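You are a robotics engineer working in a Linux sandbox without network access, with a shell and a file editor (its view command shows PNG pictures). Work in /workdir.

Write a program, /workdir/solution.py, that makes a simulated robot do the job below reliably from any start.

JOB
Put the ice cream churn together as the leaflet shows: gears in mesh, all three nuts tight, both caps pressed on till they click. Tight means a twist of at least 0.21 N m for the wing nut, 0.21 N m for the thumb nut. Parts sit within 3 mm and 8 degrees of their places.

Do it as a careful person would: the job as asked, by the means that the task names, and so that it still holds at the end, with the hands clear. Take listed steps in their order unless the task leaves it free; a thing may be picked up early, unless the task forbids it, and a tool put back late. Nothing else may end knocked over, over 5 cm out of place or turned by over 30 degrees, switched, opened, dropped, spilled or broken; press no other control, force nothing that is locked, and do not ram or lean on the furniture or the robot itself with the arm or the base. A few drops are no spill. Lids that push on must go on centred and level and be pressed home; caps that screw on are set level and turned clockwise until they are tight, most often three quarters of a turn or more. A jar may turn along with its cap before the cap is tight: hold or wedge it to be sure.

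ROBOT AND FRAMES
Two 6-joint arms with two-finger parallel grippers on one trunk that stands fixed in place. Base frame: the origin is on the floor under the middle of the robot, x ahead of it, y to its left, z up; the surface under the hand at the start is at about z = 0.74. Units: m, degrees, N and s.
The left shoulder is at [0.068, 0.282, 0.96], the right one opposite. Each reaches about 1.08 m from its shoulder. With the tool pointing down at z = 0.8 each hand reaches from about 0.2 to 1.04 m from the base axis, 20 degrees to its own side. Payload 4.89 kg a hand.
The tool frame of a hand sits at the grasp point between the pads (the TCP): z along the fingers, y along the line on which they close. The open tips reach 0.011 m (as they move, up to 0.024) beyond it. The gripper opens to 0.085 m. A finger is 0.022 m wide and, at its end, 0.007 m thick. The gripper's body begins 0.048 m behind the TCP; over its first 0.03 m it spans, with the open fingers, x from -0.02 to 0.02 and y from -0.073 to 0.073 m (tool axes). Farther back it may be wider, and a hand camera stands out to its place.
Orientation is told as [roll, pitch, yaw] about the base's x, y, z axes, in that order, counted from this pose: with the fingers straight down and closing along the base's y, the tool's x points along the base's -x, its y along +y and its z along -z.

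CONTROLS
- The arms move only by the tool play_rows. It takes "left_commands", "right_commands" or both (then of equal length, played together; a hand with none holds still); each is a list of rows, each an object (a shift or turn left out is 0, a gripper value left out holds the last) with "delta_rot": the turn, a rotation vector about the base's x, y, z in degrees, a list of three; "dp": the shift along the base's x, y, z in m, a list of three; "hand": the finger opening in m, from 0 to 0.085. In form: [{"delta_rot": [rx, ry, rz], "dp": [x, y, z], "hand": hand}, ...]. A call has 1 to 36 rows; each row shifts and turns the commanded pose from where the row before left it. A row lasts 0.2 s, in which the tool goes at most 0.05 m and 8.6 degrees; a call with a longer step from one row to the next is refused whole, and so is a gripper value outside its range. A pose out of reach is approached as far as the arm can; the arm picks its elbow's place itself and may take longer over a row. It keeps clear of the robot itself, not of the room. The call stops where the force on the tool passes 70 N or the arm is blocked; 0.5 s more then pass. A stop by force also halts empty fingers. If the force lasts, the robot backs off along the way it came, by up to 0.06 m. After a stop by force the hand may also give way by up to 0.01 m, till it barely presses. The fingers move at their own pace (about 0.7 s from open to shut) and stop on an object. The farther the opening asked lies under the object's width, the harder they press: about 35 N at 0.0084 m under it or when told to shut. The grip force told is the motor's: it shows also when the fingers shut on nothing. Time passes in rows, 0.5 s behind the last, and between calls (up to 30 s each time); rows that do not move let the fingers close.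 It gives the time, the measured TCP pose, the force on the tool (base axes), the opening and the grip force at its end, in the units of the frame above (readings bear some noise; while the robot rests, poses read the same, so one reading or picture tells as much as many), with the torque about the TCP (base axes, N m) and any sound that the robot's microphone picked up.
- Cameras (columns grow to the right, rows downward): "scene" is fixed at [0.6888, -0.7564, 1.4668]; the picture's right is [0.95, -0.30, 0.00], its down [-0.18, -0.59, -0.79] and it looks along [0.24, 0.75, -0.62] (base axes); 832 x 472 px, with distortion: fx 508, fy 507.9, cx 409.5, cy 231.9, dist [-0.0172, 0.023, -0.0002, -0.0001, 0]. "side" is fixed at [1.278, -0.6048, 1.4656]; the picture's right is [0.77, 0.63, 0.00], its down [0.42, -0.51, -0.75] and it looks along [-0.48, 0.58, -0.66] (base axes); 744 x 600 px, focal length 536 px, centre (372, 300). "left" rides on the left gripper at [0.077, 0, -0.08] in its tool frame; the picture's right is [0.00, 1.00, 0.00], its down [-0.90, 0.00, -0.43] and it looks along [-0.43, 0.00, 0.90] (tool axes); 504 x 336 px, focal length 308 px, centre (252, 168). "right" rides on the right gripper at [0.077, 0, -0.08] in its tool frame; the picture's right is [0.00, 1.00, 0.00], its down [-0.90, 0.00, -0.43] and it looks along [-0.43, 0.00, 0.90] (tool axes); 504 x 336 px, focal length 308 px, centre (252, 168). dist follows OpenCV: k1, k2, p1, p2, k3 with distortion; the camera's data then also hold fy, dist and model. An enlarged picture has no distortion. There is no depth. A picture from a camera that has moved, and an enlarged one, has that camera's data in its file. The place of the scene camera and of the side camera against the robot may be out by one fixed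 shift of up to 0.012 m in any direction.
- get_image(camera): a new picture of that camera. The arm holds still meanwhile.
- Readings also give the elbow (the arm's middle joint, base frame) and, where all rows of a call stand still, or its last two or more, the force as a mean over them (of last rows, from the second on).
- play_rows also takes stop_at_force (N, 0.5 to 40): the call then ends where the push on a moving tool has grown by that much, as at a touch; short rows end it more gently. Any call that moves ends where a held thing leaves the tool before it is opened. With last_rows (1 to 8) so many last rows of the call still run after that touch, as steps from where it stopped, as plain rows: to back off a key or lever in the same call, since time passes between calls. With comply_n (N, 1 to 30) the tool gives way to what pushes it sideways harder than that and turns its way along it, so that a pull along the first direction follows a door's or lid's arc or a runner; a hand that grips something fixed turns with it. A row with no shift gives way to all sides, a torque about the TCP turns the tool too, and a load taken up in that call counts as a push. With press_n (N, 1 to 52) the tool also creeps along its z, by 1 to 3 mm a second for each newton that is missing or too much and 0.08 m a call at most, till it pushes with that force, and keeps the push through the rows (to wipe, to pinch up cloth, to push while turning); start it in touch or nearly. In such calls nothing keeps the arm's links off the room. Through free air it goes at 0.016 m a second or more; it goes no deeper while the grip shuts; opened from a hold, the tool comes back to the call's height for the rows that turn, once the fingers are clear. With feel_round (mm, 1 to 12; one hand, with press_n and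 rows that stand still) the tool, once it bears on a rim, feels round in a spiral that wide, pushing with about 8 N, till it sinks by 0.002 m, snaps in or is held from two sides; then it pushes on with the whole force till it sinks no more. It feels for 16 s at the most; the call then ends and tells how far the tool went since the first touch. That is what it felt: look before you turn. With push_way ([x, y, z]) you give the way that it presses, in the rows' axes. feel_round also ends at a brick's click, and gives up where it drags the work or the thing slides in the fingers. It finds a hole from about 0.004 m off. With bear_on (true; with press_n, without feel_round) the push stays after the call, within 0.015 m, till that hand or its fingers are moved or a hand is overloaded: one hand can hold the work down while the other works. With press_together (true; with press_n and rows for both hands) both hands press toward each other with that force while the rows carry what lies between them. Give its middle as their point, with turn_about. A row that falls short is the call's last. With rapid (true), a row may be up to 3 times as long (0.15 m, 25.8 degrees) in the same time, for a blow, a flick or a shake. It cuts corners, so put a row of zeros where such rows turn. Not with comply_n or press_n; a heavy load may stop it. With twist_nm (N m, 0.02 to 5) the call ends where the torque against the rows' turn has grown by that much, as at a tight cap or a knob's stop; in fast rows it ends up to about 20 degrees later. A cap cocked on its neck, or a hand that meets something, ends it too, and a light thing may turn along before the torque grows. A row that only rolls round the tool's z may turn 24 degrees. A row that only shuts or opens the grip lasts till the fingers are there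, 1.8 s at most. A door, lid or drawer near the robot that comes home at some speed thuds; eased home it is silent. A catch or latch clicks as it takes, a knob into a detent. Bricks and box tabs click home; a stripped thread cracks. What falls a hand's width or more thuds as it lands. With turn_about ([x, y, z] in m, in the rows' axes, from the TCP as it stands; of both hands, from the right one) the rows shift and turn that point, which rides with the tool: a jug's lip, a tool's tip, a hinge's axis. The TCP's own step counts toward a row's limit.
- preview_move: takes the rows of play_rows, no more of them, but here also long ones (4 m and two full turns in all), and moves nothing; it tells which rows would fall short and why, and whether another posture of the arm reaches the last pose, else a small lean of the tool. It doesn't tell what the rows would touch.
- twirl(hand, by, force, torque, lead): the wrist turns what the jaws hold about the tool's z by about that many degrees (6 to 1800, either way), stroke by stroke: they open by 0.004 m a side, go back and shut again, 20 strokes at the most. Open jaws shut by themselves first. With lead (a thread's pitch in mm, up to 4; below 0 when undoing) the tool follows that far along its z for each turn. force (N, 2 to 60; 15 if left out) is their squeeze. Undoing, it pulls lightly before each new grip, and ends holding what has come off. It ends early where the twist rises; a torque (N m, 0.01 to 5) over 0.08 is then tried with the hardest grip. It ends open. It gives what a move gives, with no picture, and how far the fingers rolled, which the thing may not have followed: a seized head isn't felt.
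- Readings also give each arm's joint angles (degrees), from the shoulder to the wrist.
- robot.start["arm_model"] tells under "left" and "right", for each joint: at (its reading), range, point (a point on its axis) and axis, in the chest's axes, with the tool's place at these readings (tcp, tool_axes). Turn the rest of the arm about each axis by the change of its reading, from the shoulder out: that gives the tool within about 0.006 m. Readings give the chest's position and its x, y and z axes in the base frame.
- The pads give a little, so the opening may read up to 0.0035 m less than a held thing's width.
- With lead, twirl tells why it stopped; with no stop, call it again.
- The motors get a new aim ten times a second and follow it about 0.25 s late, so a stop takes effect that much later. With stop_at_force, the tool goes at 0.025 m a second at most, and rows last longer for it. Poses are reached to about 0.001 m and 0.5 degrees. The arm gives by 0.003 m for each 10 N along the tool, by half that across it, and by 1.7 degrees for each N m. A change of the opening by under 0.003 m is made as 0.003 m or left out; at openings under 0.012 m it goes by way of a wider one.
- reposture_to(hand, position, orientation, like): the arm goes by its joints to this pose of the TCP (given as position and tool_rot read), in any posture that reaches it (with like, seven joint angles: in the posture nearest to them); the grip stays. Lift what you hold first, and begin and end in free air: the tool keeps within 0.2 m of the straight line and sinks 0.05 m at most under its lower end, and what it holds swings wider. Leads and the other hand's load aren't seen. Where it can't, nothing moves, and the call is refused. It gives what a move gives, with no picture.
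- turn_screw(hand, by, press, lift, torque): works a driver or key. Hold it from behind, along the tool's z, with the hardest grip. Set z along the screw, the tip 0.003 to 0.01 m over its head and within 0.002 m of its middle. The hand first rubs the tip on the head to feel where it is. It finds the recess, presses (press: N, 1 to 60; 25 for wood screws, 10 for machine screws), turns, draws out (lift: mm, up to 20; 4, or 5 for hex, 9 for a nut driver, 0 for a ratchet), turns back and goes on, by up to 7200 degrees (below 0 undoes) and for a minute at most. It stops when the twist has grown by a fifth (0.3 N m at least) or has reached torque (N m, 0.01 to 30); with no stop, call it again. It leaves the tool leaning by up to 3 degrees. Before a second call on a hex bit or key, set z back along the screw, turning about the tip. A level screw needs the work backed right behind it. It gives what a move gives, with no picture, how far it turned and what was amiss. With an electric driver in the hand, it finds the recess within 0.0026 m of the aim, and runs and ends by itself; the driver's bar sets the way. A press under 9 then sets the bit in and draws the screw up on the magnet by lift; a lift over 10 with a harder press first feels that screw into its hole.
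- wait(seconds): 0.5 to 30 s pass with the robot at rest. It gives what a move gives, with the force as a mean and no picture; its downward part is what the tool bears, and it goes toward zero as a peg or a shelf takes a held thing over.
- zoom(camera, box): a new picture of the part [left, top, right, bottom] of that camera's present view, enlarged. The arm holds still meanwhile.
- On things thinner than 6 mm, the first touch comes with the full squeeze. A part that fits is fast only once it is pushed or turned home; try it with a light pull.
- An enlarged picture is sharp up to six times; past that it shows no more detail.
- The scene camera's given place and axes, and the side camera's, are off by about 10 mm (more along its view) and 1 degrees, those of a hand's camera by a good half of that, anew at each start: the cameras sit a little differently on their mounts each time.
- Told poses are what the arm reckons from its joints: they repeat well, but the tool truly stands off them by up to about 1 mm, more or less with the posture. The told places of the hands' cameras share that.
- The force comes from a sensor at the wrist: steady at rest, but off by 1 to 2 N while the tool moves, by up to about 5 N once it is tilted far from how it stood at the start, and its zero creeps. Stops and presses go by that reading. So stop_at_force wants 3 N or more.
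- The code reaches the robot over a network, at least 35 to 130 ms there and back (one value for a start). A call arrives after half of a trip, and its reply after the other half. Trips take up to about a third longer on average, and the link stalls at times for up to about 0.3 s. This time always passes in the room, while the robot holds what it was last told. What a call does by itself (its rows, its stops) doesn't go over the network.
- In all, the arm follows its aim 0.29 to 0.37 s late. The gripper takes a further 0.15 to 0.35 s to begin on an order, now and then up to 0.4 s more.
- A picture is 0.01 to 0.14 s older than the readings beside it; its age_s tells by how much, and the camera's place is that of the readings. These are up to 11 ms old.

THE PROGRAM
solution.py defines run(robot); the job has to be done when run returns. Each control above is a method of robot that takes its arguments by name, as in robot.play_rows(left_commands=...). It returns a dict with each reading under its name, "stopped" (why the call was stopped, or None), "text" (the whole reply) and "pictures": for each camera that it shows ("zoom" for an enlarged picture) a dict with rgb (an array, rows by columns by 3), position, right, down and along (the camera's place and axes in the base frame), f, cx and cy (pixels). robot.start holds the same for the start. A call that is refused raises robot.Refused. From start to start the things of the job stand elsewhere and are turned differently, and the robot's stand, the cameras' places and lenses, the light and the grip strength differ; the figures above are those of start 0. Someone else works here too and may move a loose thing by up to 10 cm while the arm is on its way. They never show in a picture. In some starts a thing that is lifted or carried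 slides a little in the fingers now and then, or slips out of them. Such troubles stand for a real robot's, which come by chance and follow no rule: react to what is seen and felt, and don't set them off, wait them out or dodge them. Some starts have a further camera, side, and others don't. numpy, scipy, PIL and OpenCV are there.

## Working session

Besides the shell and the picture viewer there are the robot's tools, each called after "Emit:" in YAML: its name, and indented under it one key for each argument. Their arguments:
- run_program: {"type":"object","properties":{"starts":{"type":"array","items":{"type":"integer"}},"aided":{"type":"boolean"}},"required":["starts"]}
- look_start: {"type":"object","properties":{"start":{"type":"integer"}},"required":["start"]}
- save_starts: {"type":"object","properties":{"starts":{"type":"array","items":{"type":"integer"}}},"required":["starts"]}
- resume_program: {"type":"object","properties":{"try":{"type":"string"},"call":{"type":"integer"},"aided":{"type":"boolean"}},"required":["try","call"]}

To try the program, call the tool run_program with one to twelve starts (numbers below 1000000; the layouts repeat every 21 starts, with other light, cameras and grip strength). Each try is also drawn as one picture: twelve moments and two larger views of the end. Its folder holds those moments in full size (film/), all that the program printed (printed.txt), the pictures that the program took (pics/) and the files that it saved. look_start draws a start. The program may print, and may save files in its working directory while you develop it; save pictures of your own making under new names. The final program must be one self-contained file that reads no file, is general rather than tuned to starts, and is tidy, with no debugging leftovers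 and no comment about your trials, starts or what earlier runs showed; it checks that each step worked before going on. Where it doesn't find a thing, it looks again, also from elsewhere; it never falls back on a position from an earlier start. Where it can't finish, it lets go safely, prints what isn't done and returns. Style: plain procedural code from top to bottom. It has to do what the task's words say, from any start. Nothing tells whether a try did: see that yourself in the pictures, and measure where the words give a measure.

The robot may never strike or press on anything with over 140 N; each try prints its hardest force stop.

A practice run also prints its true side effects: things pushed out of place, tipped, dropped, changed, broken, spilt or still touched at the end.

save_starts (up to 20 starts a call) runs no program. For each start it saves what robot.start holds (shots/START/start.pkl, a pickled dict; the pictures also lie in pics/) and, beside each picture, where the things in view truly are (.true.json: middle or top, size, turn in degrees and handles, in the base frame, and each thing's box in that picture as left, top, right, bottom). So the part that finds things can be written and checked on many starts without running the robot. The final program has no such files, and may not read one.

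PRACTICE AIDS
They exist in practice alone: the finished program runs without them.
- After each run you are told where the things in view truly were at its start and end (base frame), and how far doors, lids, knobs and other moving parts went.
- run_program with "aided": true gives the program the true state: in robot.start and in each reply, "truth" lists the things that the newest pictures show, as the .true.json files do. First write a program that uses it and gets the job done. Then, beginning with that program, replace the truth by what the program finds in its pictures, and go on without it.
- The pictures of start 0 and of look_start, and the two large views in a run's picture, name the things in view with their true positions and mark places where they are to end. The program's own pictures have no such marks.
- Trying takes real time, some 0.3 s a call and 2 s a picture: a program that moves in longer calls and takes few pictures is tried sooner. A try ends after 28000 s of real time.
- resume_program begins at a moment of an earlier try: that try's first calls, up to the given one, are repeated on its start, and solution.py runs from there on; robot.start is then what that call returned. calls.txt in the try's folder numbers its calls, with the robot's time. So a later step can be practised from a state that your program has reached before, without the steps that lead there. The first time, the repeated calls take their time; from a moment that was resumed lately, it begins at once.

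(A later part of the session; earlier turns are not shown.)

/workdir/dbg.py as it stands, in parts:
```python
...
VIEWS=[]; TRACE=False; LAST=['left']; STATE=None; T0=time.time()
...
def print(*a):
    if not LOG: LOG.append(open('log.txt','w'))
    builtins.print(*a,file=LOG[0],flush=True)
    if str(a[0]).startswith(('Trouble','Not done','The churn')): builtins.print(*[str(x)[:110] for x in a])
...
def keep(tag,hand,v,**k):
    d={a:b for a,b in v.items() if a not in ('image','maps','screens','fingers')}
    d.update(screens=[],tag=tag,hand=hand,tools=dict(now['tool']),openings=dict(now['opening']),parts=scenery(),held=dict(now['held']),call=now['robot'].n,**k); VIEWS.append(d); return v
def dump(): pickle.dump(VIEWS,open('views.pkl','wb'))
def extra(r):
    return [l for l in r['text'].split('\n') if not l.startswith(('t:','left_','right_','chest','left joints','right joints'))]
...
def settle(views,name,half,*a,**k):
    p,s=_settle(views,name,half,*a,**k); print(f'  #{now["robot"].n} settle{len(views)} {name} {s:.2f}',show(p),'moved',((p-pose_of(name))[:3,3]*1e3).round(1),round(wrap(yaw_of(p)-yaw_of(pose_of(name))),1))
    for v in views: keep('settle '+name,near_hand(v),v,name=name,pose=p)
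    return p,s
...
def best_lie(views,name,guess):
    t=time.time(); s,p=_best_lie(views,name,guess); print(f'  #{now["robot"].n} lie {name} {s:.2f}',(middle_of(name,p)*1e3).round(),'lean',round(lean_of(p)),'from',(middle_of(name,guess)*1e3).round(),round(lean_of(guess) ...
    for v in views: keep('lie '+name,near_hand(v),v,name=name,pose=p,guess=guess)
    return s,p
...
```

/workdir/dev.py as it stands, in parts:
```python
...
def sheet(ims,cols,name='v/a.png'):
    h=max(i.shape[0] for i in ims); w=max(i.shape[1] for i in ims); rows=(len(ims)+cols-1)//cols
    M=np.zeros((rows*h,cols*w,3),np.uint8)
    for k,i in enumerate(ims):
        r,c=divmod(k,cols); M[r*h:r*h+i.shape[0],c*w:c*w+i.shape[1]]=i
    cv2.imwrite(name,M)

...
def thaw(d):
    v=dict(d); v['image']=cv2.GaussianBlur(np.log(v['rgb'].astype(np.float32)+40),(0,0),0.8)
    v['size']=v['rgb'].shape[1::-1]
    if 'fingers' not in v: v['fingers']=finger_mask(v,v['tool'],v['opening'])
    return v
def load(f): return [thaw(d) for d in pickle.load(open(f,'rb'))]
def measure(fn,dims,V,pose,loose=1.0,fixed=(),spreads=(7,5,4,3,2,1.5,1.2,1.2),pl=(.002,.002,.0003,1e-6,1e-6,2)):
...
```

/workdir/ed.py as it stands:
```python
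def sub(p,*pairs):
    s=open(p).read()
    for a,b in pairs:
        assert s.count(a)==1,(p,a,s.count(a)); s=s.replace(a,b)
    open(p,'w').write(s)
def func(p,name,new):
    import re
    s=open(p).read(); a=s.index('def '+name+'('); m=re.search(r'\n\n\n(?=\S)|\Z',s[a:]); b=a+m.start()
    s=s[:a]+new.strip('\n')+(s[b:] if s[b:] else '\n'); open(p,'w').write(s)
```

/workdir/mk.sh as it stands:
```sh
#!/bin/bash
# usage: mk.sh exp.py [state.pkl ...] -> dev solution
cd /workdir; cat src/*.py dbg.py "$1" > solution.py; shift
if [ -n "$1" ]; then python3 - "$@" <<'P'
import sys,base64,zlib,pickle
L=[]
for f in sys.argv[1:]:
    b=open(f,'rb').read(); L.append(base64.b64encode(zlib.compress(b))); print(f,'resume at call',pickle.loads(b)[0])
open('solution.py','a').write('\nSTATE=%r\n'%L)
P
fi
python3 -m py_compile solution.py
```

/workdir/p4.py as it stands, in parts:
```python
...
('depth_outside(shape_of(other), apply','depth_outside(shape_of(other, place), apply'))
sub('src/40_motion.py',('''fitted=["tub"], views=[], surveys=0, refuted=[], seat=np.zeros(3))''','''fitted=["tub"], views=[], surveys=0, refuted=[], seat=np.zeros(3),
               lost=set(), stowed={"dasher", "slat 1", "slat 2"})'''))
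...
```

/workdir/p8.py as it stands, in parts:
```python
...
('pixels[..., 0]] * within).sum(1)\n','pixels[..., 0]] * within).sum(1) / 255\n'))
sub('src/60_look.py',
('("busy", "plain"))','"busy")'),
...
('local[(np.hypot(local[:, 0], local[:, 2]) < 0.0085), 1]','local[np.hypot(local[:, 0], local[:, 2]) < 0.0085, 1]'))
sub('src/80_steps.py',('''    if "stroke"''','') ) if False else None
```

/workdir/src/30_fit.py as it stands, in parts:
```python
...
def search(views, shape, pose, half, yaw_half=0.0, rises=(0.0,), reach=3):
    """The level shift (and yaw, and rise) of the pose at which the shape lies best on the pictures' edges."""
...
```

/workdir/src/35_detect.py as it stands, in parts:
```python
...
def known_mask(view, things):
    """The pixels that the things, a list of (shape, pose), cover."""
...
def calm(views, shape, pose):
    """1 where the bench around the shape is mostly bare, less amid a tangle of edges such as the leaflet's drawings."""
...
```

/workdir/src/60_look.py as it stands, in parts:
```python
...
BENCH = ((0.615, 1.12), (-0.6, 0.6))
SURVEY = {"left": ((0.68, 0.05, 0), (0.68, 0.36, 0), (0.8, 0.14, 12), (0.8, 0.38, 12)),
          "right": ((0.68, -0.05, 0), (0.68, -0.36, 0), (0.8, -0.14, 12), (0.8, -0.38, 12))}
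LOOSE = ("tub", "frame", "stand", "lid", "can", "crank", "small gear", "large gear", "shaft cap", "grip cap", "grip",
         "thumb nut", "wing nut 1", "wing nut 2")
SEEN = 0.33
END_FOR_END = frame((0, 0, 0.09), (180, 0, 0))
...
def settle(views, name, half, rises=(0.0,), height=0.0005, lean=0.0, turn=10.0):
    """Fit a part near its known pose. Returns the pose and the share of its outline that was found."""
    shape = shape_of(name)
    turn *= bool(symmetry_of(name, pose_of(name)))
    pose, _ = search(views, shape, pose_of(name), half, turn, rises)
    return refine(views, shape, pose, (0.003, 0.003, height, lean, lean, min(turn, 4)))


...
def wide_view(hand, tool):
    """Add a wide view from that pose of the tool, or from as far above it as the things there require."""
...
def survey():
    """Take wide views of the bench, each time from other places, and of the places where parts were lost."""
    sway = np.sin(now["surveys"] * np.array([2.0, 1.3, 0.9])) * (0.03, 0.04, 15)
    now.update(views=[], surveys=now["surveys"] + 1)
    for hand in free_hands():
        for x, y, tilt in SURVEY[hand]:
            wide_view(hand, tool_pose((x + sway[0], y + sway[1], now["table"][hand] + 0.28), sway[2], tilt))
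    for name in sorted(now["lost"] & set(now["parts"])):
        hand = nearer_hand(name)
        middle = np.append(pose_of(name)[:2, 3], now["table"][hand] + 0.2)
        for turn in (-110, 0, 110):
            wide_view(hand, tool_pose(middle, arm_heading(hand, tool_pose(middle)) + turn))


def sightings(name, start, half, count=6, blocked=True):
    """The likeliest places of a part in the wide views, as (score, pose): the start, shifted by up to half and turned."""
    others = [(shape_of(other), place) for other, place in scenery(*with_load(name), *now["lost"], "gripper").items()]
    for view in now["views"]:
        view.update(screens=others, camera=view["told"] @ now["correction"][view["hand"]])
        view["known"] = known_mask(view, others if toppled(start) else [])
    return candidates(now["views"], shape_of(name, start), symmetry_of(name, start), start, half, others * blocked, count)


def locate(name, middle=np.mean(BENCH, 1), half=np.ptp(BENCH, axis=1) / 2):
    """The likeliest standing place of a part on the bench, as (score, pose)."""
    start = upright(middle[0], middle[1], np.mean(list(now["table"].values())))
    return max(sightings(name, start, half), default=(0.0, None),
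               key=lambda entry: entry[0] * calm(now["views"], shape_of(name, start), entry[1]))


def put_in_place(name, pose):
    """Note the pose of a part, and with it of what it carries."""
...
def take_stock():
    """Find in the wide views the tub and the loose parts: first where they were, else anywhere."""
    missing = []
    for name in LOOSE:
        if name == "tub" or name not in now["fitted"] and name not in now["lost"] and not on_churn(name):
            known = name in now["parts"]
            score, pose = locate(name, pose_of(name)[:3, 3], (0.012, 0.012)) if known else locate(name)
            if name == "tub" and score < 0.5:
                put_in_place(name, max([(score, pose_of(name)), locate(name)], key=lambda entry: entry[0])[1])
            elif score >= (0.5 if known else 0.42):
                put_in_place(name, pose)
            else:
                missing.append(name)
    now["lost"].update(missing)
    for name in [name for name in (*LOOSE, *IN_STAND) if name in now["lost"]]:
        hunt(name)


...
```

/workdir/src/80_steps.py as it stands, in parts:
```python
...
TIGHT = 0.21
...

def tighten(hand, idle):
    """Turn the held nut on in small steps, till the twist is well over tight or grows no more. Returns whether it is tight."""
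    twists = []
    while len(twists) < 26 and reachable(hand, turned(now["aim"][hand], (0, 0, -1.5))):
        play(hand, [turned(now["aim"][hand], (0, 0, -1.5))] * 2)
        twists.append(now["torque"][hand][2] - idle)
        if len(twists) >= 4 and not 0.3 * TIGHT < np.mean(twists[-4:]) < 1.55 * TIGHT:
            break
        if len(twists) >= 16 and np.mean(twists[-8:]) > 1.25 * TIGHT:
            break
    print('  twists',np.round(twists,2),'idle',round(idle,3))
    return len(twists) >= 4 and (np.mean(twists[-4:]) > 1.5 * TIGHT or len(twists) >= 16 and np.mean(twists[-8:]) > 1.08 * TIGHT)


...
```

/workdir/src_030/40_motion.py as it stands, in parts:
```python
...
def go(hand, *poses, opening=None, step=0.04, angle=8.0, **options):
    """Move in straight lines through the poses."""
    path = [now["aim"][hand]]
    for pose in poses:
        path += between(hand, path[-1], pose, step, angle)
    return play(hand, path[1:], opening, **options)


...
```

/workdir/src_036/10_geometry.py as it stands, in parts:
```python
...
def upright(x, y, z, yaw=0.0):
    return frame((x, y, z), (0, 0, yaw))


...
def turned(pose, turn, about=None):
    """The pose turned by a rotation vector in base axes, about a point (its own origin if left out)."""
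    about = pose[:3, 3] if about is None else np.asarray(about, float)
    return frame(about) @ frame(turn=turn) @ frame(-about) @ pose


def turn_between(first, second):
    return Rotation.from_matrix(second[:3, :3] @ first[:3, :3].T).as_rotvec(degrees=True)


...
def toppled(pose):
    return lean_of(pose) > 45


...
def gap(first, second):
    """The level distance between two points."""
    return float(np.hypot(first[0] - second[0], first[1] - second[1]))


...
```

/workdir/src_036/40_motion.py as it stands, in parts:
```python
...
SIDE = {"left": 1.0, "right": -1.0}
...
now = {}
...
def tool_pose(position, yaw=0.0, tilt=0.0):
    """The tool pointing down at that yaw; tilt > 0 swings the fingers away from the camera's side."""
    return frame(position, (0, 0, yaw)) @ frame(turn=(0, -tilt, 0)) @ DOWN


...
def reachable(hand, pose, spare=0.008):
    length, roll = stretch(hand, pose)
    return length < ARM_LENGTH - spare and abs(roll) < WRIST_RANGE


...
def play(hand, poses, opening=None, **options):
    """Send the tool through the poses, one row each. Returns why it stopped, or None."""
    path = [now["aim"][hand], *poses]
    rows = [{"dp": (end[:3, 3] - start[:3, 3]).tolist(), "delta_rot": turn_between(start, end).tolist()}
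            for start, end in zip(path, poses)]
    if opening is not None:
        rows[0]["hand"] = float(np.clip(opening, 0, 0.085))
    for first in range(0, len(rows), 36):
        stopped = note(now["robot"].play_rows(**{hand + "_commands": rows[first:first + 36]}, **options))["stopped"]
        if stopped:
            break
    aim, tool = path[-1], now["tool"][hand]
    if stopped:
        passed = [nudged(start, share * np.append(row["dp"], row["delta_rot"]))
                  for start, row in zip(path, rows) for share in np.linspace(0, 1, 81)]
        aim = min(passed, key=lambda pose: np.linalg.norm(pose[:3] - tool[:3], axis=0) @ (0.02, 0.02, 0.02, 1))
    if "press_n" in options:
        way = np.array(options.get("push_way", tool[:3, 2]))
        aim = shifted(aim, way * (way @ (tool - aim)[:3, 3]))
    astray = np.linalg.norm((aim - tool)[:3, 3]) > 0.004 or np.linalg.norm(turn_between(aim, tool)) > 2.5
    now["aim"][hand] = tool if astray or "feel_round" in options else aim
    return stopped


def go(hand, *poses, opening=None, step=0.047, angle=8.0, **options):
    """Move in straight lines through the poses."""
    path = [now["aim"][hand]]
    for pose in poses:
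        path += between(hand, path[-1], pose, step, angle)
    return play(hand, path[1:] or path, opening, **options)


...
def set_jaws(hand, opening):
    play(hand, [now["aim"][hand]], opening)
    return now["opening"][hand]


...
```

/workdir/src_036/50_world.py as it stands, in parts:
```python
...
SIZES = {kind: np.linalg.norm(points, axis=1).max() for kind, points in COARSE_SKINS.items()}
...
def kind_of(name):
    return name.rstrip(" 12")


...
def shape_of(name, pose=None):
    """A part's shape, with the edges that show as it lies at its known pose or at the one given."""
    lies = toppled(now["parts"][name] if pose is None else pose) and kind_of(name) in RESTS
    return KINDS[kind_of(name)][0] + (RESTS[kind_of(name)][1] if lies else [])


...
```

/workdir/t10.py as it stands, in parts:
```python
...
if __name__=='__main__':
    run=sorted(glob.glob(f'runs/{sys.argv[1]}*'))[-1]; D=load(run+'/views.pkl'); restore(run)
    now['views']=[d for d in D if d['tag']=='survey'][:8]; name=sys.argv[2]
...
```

```bash
cd /workdir; cat ed.py; cat > p9.py <<'E'
from ed import *
sub('src/40_motion.py',
('''    path = [now["aim"][hand], *poses]
    rows = [{"dp": (end[:3, 3] - start[:3, 3]).tolist(), "delta_rot": turn_between(start, end).tolist()}
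            for start, end in zip(path, poses)]''',
'''    path = [now["aim"][hand], *(poses or [now["aim"][hand]])]
    rows = [{"dp": (end[:3, 3] - start[:3, 3]).tolist(), "delta_rot": turn_between(start, end).tolist()}
            for start, end in zip(path, path[1:])]'''),
('play(hand, path[1:] or path, opening, **options)','play(hand, path[1:], opening, **options)'),
('play(hand, [now["aim"][hand]], opening)','play(hand, [], opening)'))
func('src/80_steps.py','tighten','''def tighten(hand, idle):
    """Turn the held nut on in small steps, till the twist is well over tight or grows no more. Returns whether it is tight."""
    twists, most = [], 0.0
    while len(twists) < 26 and reachable(hand, turned(now["aim"][hand], (0, 0, -1.5))):
        play(hand, [turned(now["aim"][hand], (0, 0, -1.5))] * 2)
        twists.append(now["torque"][hand][2] - idle)
        most = max(most, np.sum(twists[-4:]) / 4)
        if most > (1.55 if len(twists) < 18 else 1.35) * TIGHT or len(twists) >= 8 and most < 0.35 * TIGHT:
            break
    print('  twists',np.round(twists,2),'idle',round(idle,3))
    return most > (1.2 if len(twists) == 26 else 1.35) * TIGHT
''')
E
python3 p9.py
cat > t18.py <<'E'
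# replay the first take_stock on stored survey views
from dev import *
import resource
from t10 import restore
for r in sys.argv[1:]:
    run=sorted(glob.glob(f'runs/{r}*'))[-1]
    D=[d for d in pickle.load(open(run+'/views.pkl','rb')) if d['tag']=='survey'][:8]; D=[thaw(d) for d in D]
    n,st=pickle.load(open(f'{run}/state_found.pkl','rb')); now.update(st); old=dict(st['parts']); now['lost']=set(); now['refuted']=[]; now['stowed']={'dasher','slat 1','slat 2'}; now['seat']=np.zeros(3)
    now['views']=D; now['parts']={k:old[k] for k in ('tub','frame')}
    t=time.time(); out=[]
    for name in LOOSE[2:]:
        s,p=locate(name)
        e=min(gap(p[:3,3],old[o][:3,3]) for o in old if kind_of(o)==kind_of(name)) if p is not None else 9
        out.append(f'{name} {s:.2f}'+(f' WRONG{e*1e3:.0f}' if e>.008 else ''))
        put_in_place(name,old[name] if e>.008 else p)
    print(r,'; '.join(out),f'{time.time()-t:.0f}s',resource.getrusage(resource.RUSAGE_SELF).ru_maxrss//1024,'MB',flush=True)
E
(python3 t18.py 030_start4 030_start5 030_start6 030_start7 030_start8 036_start5 > a.txt 2>&1 &) ; python3 t18.py 030_start9 030_start10 030_start11 031_start13 031_start15 031_start16; sleep 20; cat a.txt
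```

```text
def sub(p,*pairs):
    s=open(p).read()
    for a,b in pairs:
        assert s.count(a)==1,(p,a,s.count(a)); s=s.replace(a,b)
    open(p,'w').write(s)
def func(p,name,new):
    import re
    s=open(p).read(); a=s.index('def '+name+'('); m=re.search(r'\n\n\n(?=\S)|\Z',s[a:]); b=a+m.start()
    s=s[:a]+new.strip('\n')+(s[b:] if s[b:] else '\n'); open(p,'w').write(s)
030_start9 stand 0.81; lid 0.90; can 0.71; crank 0.83; small gear 0.75; large gear 0.84; shaft cap 0.88; grip cap 0.75; grip 0.70; thumb nut 0.81; wing nut 1 0.76; wing nut 2 0.76 64s 252 MB
030_start10 stand 0.82; lid 0.81; can 0.67; crank 0.73; small gear 0.64; large gear 0.89; shaft cap 0.82; grip cap 0.77; grip 0.71; thumb nut 0.72; wing nut 1 0.72; wing nut 2 0.72 60s 305 MB
030_start11 stand 0.83; lid 0.86; can 0.69; crank 0.84; small gear 0.82; large gear 0.84; shaft cap 0.85; grip cap 0.81; grip 0.81; thumb nut 0.89; wing nut 1 0.82; wing nut 2 0.80 54s 305 MB
031_start13 stand 0.77; lid 0.79; can 0.58; crank 0.81; small gear 0.70; large gear 0.87; shaft cap 0.79; grip cap 0.80; grip 0.75; thumb nut 0.72; wing nut 1 0.75; wing nut 2 0.55 WRONG301 60s 305 MB
031_start15 stand 0.72; lid 0.64; can 0.58; crank 0.81; small gear 0.70; large gear 0.86; shaft cap 0.76; grip cap 0.77; grip 0.68; thumb nut 0.63; wing nut 1 0.72; wing nut 2 0.57 WRONG491 66s 305 MB
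031_start16 stand 0.87; lid 0.79; can 0.75; crank 0.81; small gear 0.75; large gear 0.86; shaft cap 0.80; grip cap 0.76; grip 0.80; thumb nut 0.79; wing nut 1 0.81; wing nut 2 0.76 57s 305 MB
030_start4 stand 0.79; lid 0.83; can 0.69; crank 0.86; small gear 0.75; large gear 0.91; shaft cap 0.82; grip cap 0.76; grip 0.80; thumb nut 0.81; wing nut 1 0.81; wing nut 2 0.78 65s 252 MB
030_start5 stand 0.80; lid 0.81; can 0.69; crank 0.86; small gear 0.79; large gear 0.84; shaft cap 0.87; grip cap 0.78; grip 0.82; thumb nut 0.86; wing nut 1 0.77; wing nut 2 0.55 54s 257 MB
030_start6 stand 0.78; lid 0.84; can 0.66; crank 0.84; small gear 0.79; large gear 0.90; shaft cap 0.85; grip cap 0.80; grip 0.82; thumb nut 0.83; wing nut 1 0.84; wing nut 2 0.68 60s 279 MB
030_start7 stand 0.83; lid 0.70; can 0.52; crank 0.82; small gear 0.79; large gear 0.83; shaft cap 0.83; grip cap 0.81; grip 0.80; thumb nut 0.84; wing nut 1 0.77; wing nut 2 0.76 55s 279 MB
030_start8 stand 0.83; lid 0.74; can 0.65; crank 0.85; small gear 0.82; large gear 0.87; shaft cap 0.82; grip cap 0.84; grip 0.86; thumb nut 0.81; wing nut 1 0.74; wing nut 2 0.73 64s 279 MB
036_start5 stand 0.79; lid 0.82; can 0.68; crank 0.83; small gear 0.74; large gear 0.83; shaft cap 0.88; grip cap 0.78; grip 0.79; thumb nut 0.82; wing nut 1 0.77; wing nut 2 0.72 61s 279 MB
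```

```bash
cd /workdir; grep -n "wing nut" runs/031_start13/log.txt | head -8 | cut -c1-200; grep -n "wing nut" runs/031_start15/log.txt | head -8 | cut -c1-200; cat > t19.py <<'E'
from dev import *
for r in sys.argv[1:]:
    run=sorted(glob.glob(f'runs/{r}*'))[-1]
    D=[d for d in pickle.load(open(run+'/views.pkl','rb')) if d['tag']=='survey'][:8]; D=[thaw(d) for d in D]
    n,st=pickle.load(open(f'{run}/state_found.pkl','rb')); now.update(st); old=dict(st['parts']); now['lost']=set(); now['refuted']=[]; now['stowed']={'dasher','slat 1','slat 2'}; now['seat']=np.zeros(3)
    now['views']=D; now['parts']={k:v for k,v in old.items() if 'wing' not in k}
    print([(old[k][:2,3]*1e3).round() for k in old if 'wing' in k])
    start=upright(*np.mean(BENCH,1),.74)
    for s,p in sightings('wing nut 1',start,np.ptp(BENCH,axis=1)/2): print(round(s,2),round(calm(D,shape_of('wing nut 1',p),p),2),(p[:2,3]*1e3).round())
E
python3 t19.py 031_start13 031_start15
```

```text
19:  spot wing nut 1 0 0.73 [729, 222, 79]
20:  spot wing nut 2 0 0.47 [1069, -443, 177]
44:DROP wing nut 1 112 0.065 [0.71  0.225 0.74 ]
45:  #111 settle2 wing nut 1 0.74 [729.1 222.4 739.9] yaw 81.1 lean [0. 0.] moved [-0.2  0.6  0. ] 1.9
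46:  #113 settle1 wing nut 1 0.69 [729.  222.3 739.9] yaw 81.1 lean [0. 0.] moved [-0.1 -0.   0. ] 0.0
47:  #120 slide wing nut 1 0.72 [-0.33 -0.    0.59] [ 0.02 -0.63 -0.07] op 0.016
48:   TRUTH take wing nut 1 off [ 0.1 -0.3  0.8] tilt 0 yaw -99.0 est [728.9 222.3 739.9] yaw 82.4 lean [0. 0.]
49:  #121 took wing nut 1 left tilt 56 roll -56 op 0.016 N 20.8
19:  spot wing nut 1 0 0.72 [825, 249, 86]
20:  spot wing nut 2 0 0.66 [740, 420, 123]
44:DROP wing nut 1 90 0.0 [0.81  0.275 0.74 ]
45:  #115 settle2 wing nut 1 0.64 [825.  249.1 740.2] yaw 85.7 lean [0. 0.] moved [-0.1  0.1  0.2] -0.3
46:  #117 settle1 wing nut 1 0.67 [824.6 249.4 740.2] yaw 85.7 lean [0. 0.] moved [-0.4  0.2  0. ] 0.0
47:  #124 slide wing nut 1 0.61 [-0.37  0.02  0.27] [-0.01 -0.1   0.03] op 0.0158
48:   TRUTH take wing nut 1 off [0.8 0.1 0.5] tilt 0 yaw -95.0 est [824.2 249.9 740.2] yaw 85.0 lean [-0. -0.]
49:  #125 took wing nut 1 left tilt 40 roll -104 op 0.0158 N 23.6
[array([729., 222.]), array([1069., -443.])]
0.74 1.0 [729. 222.]
0.55 0.76 [ 923. -180.]
0.53 0.7 [ 909. -194.]
0.52 0.68 [ 908. -209.]
0.45 0.61 [1077. -451.]
0.43 0.74 [ 912. -220.]
[array([825., 249.]), array([740., 420.])]
0.73 1.0 [825. 249.]
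0.56 0.67 [ 924. -232.]
0.5 0.63 [1084. -488.]
0.47 0.68 [1120. -312.]
0.47 0.63 [ 925. -214.]
0.39 0.75 [ 934. -199.]
```

```bash
cd /workdir; cat >> t19.py <<'E'
    if len(sys.argv)==2:
        print({k:(p[:2,3]*1e3).round().tolist() for k,p in old.items()})
        sheet([v['rgb'][:,:,::-1] for v in D],3)
E
python3 t19.py 031_start15; cp v/a.png v/b.png; python3 t19.py 031_start13
```

```text
[array([825., 249.]), array([740., 420.])]
0.73 1.0 [825. 249.]
0.56 0.67 [ 924. -232.]
0.5 0.63 [1084. -488.]
0.47 0.68 [1120. -312.]
0.47 0.63 [ 925. -214.]
0.39 0.75 [ 934. -199.]
{'tub': [934.0, 26.0], 'frame': [699.0, -2.0], 'dasher': [940.0, 389.0], 'slat 1': [878.0, 384.0], 'slat 2': [894.0, 432.0], 'stand': [913.0, 399.0], 'lid': [707.0, 221.0], 'can': [1007.0, 253.0], 'crank': [882.0, -221.0], 'small gear': [964.0, -303.0], 'large gear': [955.0, -221.0], 'shaft cap': [697.0, -192.0], 'grip cap': [716.0, -271.0], 'grip': [827.0, -365.0], 'thumb nut': [764.0, -177.0], 'wing nut 1': [825.0, 249.0], 'wing nut 2': [740.0, 420.0]}
[array([729., 222.]), array([1069., -443.])]
0.74 1.0 [729. 222.]
0.55 0.76 [ 923. -180.]
0.53 0.7 [ 909. -194.]
0.52 0.68 [ 908. -209.]
0.45 0.61 [1077. -451.]
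0.43 0.74 [ 912. -220.]
{'tub': [881.0, -3.0], 'frame': [699.0, -0.0], 'dasher': [928.0, 403.0], 'slat 1': [873.0, 372.0], 'slat 2': [868.0, 422.0], 'stand': [899.0, 400.0], 'lid': [823.0, 241.0], 'can': [974.0, 222.0], 'crank': [850.0, -205.0], 'small gear': [961.0, -319.0], 'large gear': [938.0, -205.0], 'shaft cap': [731.0, -239.0], 'grip cap': [875.0, -306.0], 'grip': [799.0, -265.0], 'thumb nut': [754.0, -175.0], 'wing nut 1': [729.0, 222.0], 'wing nut 2': [1069.0, -443.0]}
```

View /workdir/v/b.png

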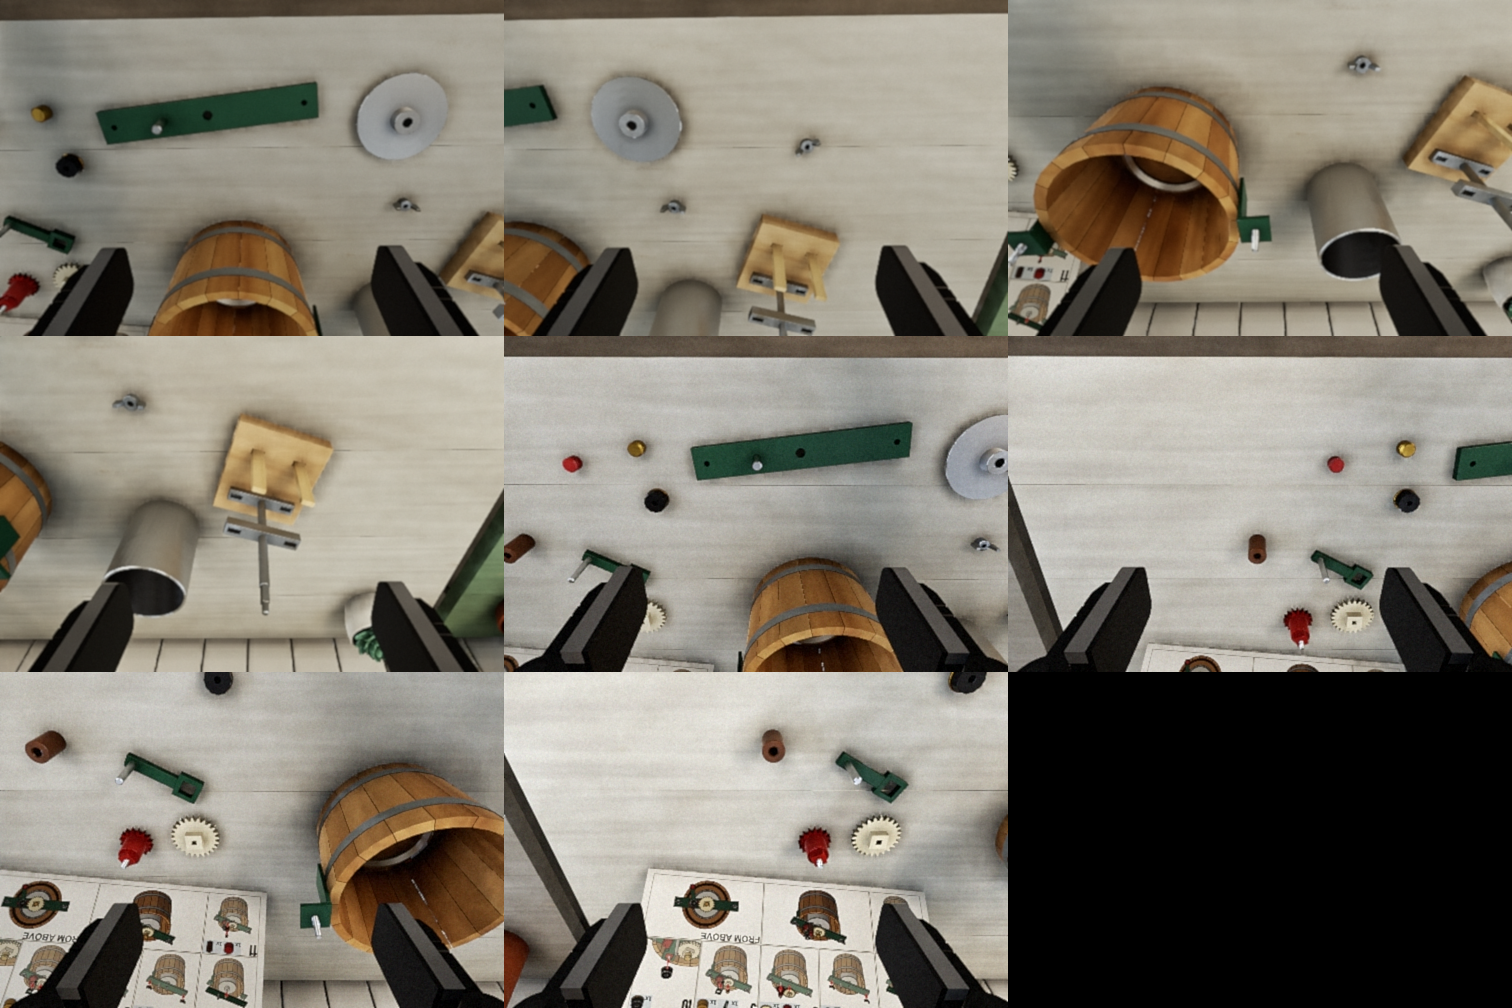

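View /workdir/v/a.png

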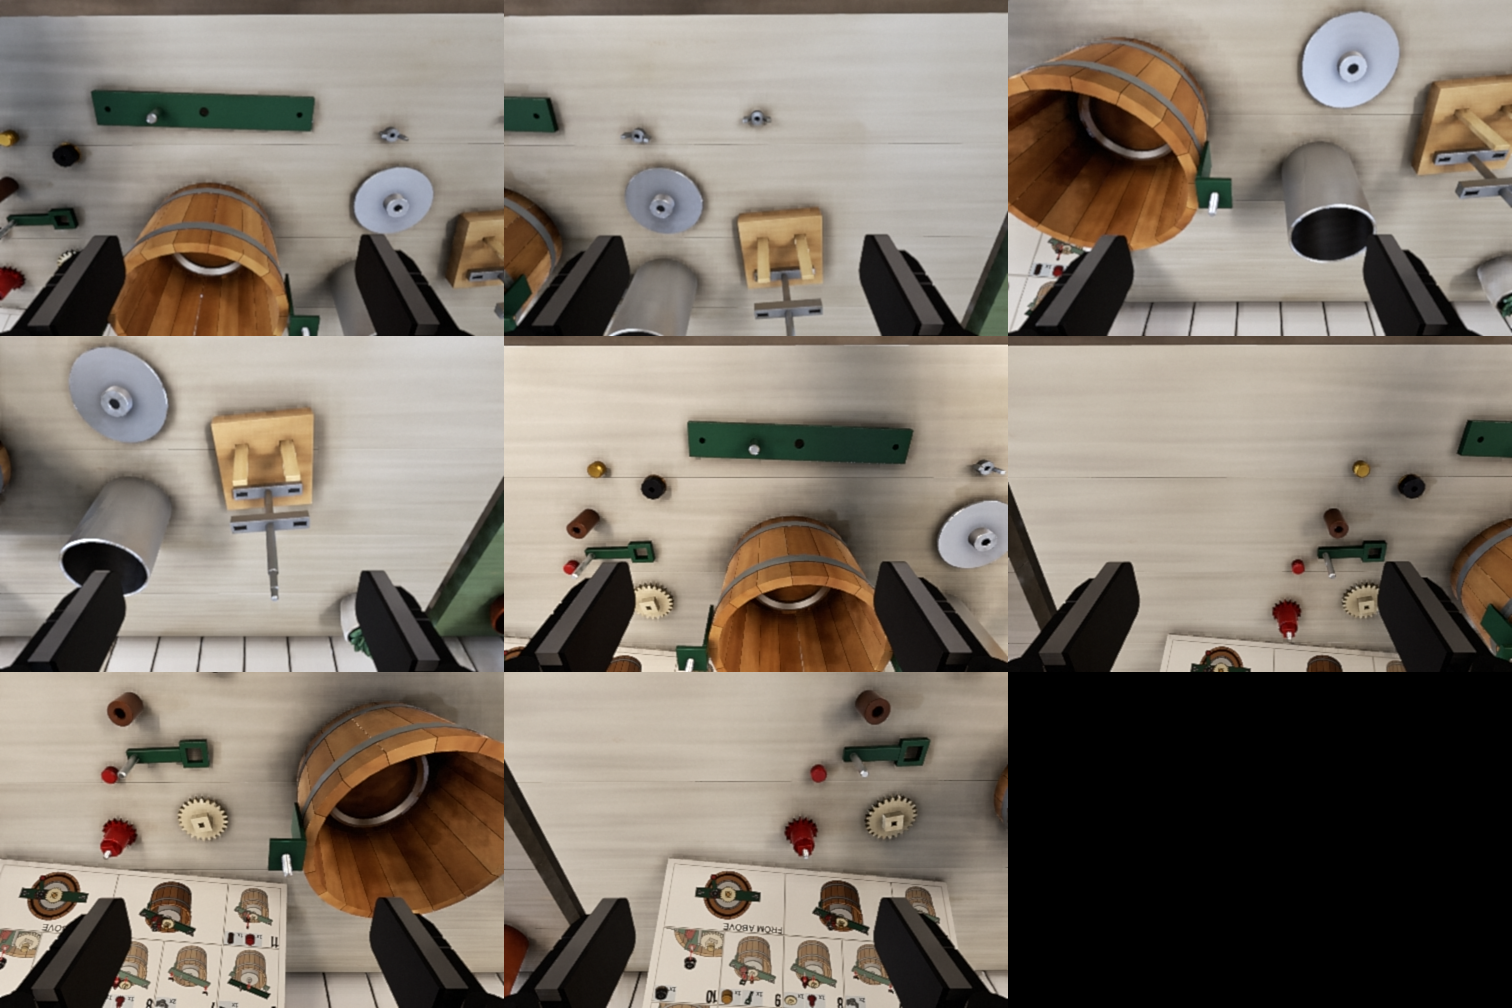

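```bash
cd /workdir; cat > p10.py <<'E'
from ed import *
sub('src/60_look.py',
('''SURVEY = {"left": ((0.68, 0.05, 0), (0.68, 0.36, 0), (0.8, 0.14, 12), (0.8, 0.38, 12)),
          "right": ((0.68, -0.05, 0), (0.68, -0.36, 0), (0.8, -0.14, 12), (0.8, -0.38, 12))}
''','''SURVEY = ((0.68, 0.07, 0), (0.7, 0.26, 0), (0.68, 0.42, 0), (0.8, 0.42, 12), (0.78, 0.28, 6), (0.8, 0.12, 12))
'''),
('''        for x, y, tilt in SURVEY[hand]:
            wide_view(hand, tool_pose((x + sway[0], y + sway[1], now''','''        for x, y, tilt in SURVEY:
            wide_view(hand, tool_pose((x + sway[0], y * SIDE[hand] + sway[1], now'''),
('known_mask(view, others if toppled(start) else [])','known_mask(view, others if toppled(start) or SIZES[kind_of(name)] < 0.03 else [])'),
('def sightings(name, start, half, count=6, blocked=True):','def sightings(name, start, half, count, blocked=True):'),
('''    return max(sightings(name, start, half), default=(0.0, None),
               key=lambda entry: entry[0] * calm(now["views"], shape_of(name, start), entry[1]))
''','''    return max(sightings(name, start, half, 10), default=(0.0, None),
               key=lambda entry: entry[0] * calm(now["views"], shape_of(name, start), entry[1]))
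'''),
('elif score >= (0.5 if known else 0.42):','elif score >= 0.5:'))
sub('dbg.py',
("call=now['robot'].n,**k); VIEWS.append(d); return v","call=now['robot'].n,**k)\n    with open('views.pkl','ab') as f: pickle.dump(d,f)\n    return v"),
("def dump(): pickle.dump(VIEWS,open('views.pkl','wb'))","def dump():\n    import resource; print('peak MB',resource.getrusage(resource.RUSAGE_SELF).ru_maxrss//1024,'cpu s',round(time.process_time()))"))
sub('dev.py',("def load(f): return [thaw(d) for d in pickle.load(open(f,'rb'))]",
'''def raw(f):
    out=[]; h=open(f,'rb')
    while True:
        try: d=pickle.load(h)
        except EOFError: return out
        out+=d if isinstance(d,list) else [d]
def load(f,tag=''): return [thaw(d) for d in raw(f) if d['tag'].startswith(tag)]'''))
E
python3 p10.py; cat see.py; sed -i 's/np.ptp(BENCH,axis=1)\/2): print/np.ptp(BENCH,axis=1)\/2,10): print/' t19.py; python3 t19.py 031_start13 031_start15; ls -la runs/030_start4/views.pkl
```

```text
# see.py run [tagprefix] [cols] [scale] [index slice]
from dev import *
run=sorted(glob.glob(f'runs/{sys.argv[1]}*'))[-1]; D=load(run+'/views.pkl'); pre=tuple(sys.argv[2].split(',')) if len(sys.argv)>2 else ('',)
D=[d for d in D if d['tag'].startswith(pre)]
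if len(sys.argv)>5: D=eval('D['+sys.argv[5]+']') if ':' in sys.argv[5] else [D[int(i)] for i in sys.argv[5].split(',')]
ims=[]; sc=float(sys.argv[4]) if len(sys.argv)>4 else 1
for d in D:
    it=[(shape_of(d['name'],d['pose']),d['pose'])] if 'pose' in d else []
    if it: d['screens']=[(shape_of(n,p),p) for n,p in d['parts'].items() if n!=d['name']]
    im=draw(d,it,sc); cv2.putText(im,f"{d['call']} {d['tag']}",(3,12),0,.45,(0,255,255)); ims.append(im)
sheet(ims,int(sys.argv[3]) if len(sys.argv)>3 else 3)
[array([729., 222.]), array([1069., -443.])]
0.74 1.0 [729. 222.]
0.51 0.59 [1089. -413.]
0.46 0.61 [1068. -442.]
0.45 0.61 [1077. -451.]
0.44 0.58 [1062. -422.]
0.41 0.61 [1059. -447.]
0.41 0.83 [ 909. -194.]
0.4 0.82 [ 908. -209.]
0.4 1.0 [707. 366.]
0.36 0.71 [1085. -463.]
[array([825., 249.]), array([740., 420.])]
0.73 1.0 [825. 249.]
0.62 1.0 [740. 420.]
0.51 0.68 [1097. -450.]
0.5 0.63 [1084. -488.]
0.49 0.57 [1085. -463.]
0.47 0.7 [1120. -312.]
0.46 0.62 [1075. -477.]
0.44 0.56 [1095. -482.]
0.42 0.66 [1093. -497.]
0.36 0.81 [ 925. -214.]
-rw-r--r-- 1 agent agent 104383498 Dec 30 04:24 runs/030_start4/views.pkl
```

```bash
cd /workdir; grep -h " settle[0-9]" runs/03*/log.txt | python3 -c "
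import sys,re,collections
D=collections.defaultdict(list)
for l in sys.stdin:
    m=re.search(r'settle(\d) ([a-z ]+?)( \d)? (\d\.\d\d) ',l)
    D[(m[2],m[1])].append(float(m[4]))
for k in sorted(D): print(k,len(D[k]),sorted(D[k])[:7])
"; : > e.py; ./mk.sh e.py
```

```text
('can', '1') 14 [0.65, 0.67, 0.73, 0.75, 0.86, 0.87, 0.88]
('can', '2') 15 [0.09, 0.67, 0.75, 0.84, 0.84, 0.86, 0.86]
('can', '3') 19 [0.84, 0.86, 0.9, 0.9, 0.91, 0.93, 0.94]
('crank', '1') 12 [0.47, 0.69, 0.71, 0.77, 0.85, 0.86, 0.88]
('crank', '2') 12 [0.5, 0.71, 0.78, 0.79, 0.79, 0.86, 0.9]
('crank', '3') 14 [0.83, 0.86, 0.86, 0.86, 0.87, 0.87, 0.88]
('dasher', '1') 18 [0.43, 0.56, 0.77, 0.78, 0.81, 0.84, 0.85]
('dasher', '2') 18 [0.51, 0.52, 0.75, 0.79, 0.8, 0.81, 0.85]
('dasher', '3') 55 [0.65, 0.76, 0.76, 0.77, 0.78, 0.8, 0.8]
('frame', '1') 20 [0.76, 0.76, 0.77, 0.79, 0.8, 0.81, 0.81]
('frame', '2') 20 [0.77, 0.82, 0.83, 0.83, 0.83, 0.84, 0.85]
('frame', '3') 12 [0.81, 0.82, 0.83, 0.84, 0.85, 0.86, 0.86]
('grip', '1') 10 [0.58, 0.67, 0.73, 0.77, 0.77, 0.79, 0.84]
('grip', '2') 11 [0.06, 0.68, 0.72, 0.77, 0.8, 0.8, 0.82]
('grip', '3') 4 [0.75, 0.79, 0.82, 0.87]
('grip cap', '1') 13 [0.57, 0.61, 0.66, 0.66, 0.68, 0.7, 0.7]
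('grip cap', '2') 13 [0.6, 0.61, 0.63, 0.63, 0.63, 0.68, 0.69]
('grip cap', '3') 4 [0.7, 0.79, 0.82, 0.93]
('large gear', '1') 10 [0.78, 0.89, 0.9, 0.92, 0.94, 0.94, 0.94]
('large gear', '2') 10 [0.81, 0.94, 0.95, 0.95, 0.95, 0.95, 0.96]
('large gear', '3') 5 [0.88, 0.9, 0.9, 0.92, 0.93]
('lid', '1') 8 [0.83, 0.85, 0.89, 0.89, 0.89, 0.9, 0.9]
('lid', '2') 8 [0.81, 0.83, 0.83, 0.87, 0.87, 0.87, 0.87]
('lid', '3') 7 [0.83, 0.85, 0.85, 0.85, 0.86, 0.89, 0.92]
('shaft cap', '1') 12 [0.62, 0.71, 0.78, 0.79, 0.83, 0.85, 0.85]
('shaft cap', '2') 12 [0.58, 0.62, 0.75, 0.8, 0.8, 0.83, 0.84]
('shaft cap', '3') 5 [0.78, 0.84, 0.89, 0.91, 0.93]
('slat', '1') 32 [0.54, 0.54, 0.55, 0.58, 0.61, 0.64, 0.64]
('slat', '2') 42 [0.19, 0.21, 0.21, 0.21, 0.21, 0.44, 0.49]
('slat', '3') 15 [0.7, 0.73, 0.73, 0.77, 0.78, 0.79, 0.79]
('small gear', '1') 13 [0.73, 0.76, 0.78, 0.8, 0.81, 0.83, 0.85]
('small gear', '2') 13 [0.67, 0.71, 0.74, 0.75, 0.79, 0.79, 0.8]
('small gear', '3') 20 [0.65, 0.66, 0.68, 0.68, 0.69, 0.69, 0.7]
('stand', '3') 17 [0.66, 0.68, 0.7, 0.71, 0.71, 0.72, 0.72]
('thumb nut', '1') 14 [0.46, 0.58, 0.59, 0.59, 0.6, 0.62, 0.62]
('thumb nut', '2') 18 [0.03, 0.2, 0.23, 0.25, 0.58, 0.59, 0.6]
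('thumb nut', '3') 4 [0.65, 0.66, 0.71, 0.77]
('tub', '1') 11 [0.66, 0.77, 0.82, 0.86, 0.86, 0.87, 0.87]
('tub', '2') 22 [0.78, 0.78, 0.79, 0.8, 0.82, 0.82, 0.83]
('tub', '3') 28 [0.53, 0.55, 0.55, 0.56, 0.57, 0.63, 0.65]
('tub', '6') 8 [0.47, 0.54, 0.57, 0.61, 0.71, 0.74, 0.75]
('wing nut', '1') 23 [0.52, 0.58, 0.67, 0.68, 0.69, 0.73, 0.74]
('wing nut', '2') 28 [0.23, 0.24, 0.26, 0.28, 0.29, 0.61, 0.64]
('wing nut', '3') 11 [0.7, 0.74, 0.76, 0.77, 0.77, 0.77, 0.78]
```

```bash
cd /workdir; sed -i 's/^SEEN = 0.33/SEEN = 0.36/' src/60_look.py; ./mk.sh e.py; rm -rf src_037; cp -r src src_037; df -h . | tail -1; (while true; do echo $(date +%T) $(free -m | awk '/Mem/{print $3}'); sleep 120; done > mon.txt 2>&1 &)
```

```text
/dev/vda        252G  4.9G   77G   6% /
```

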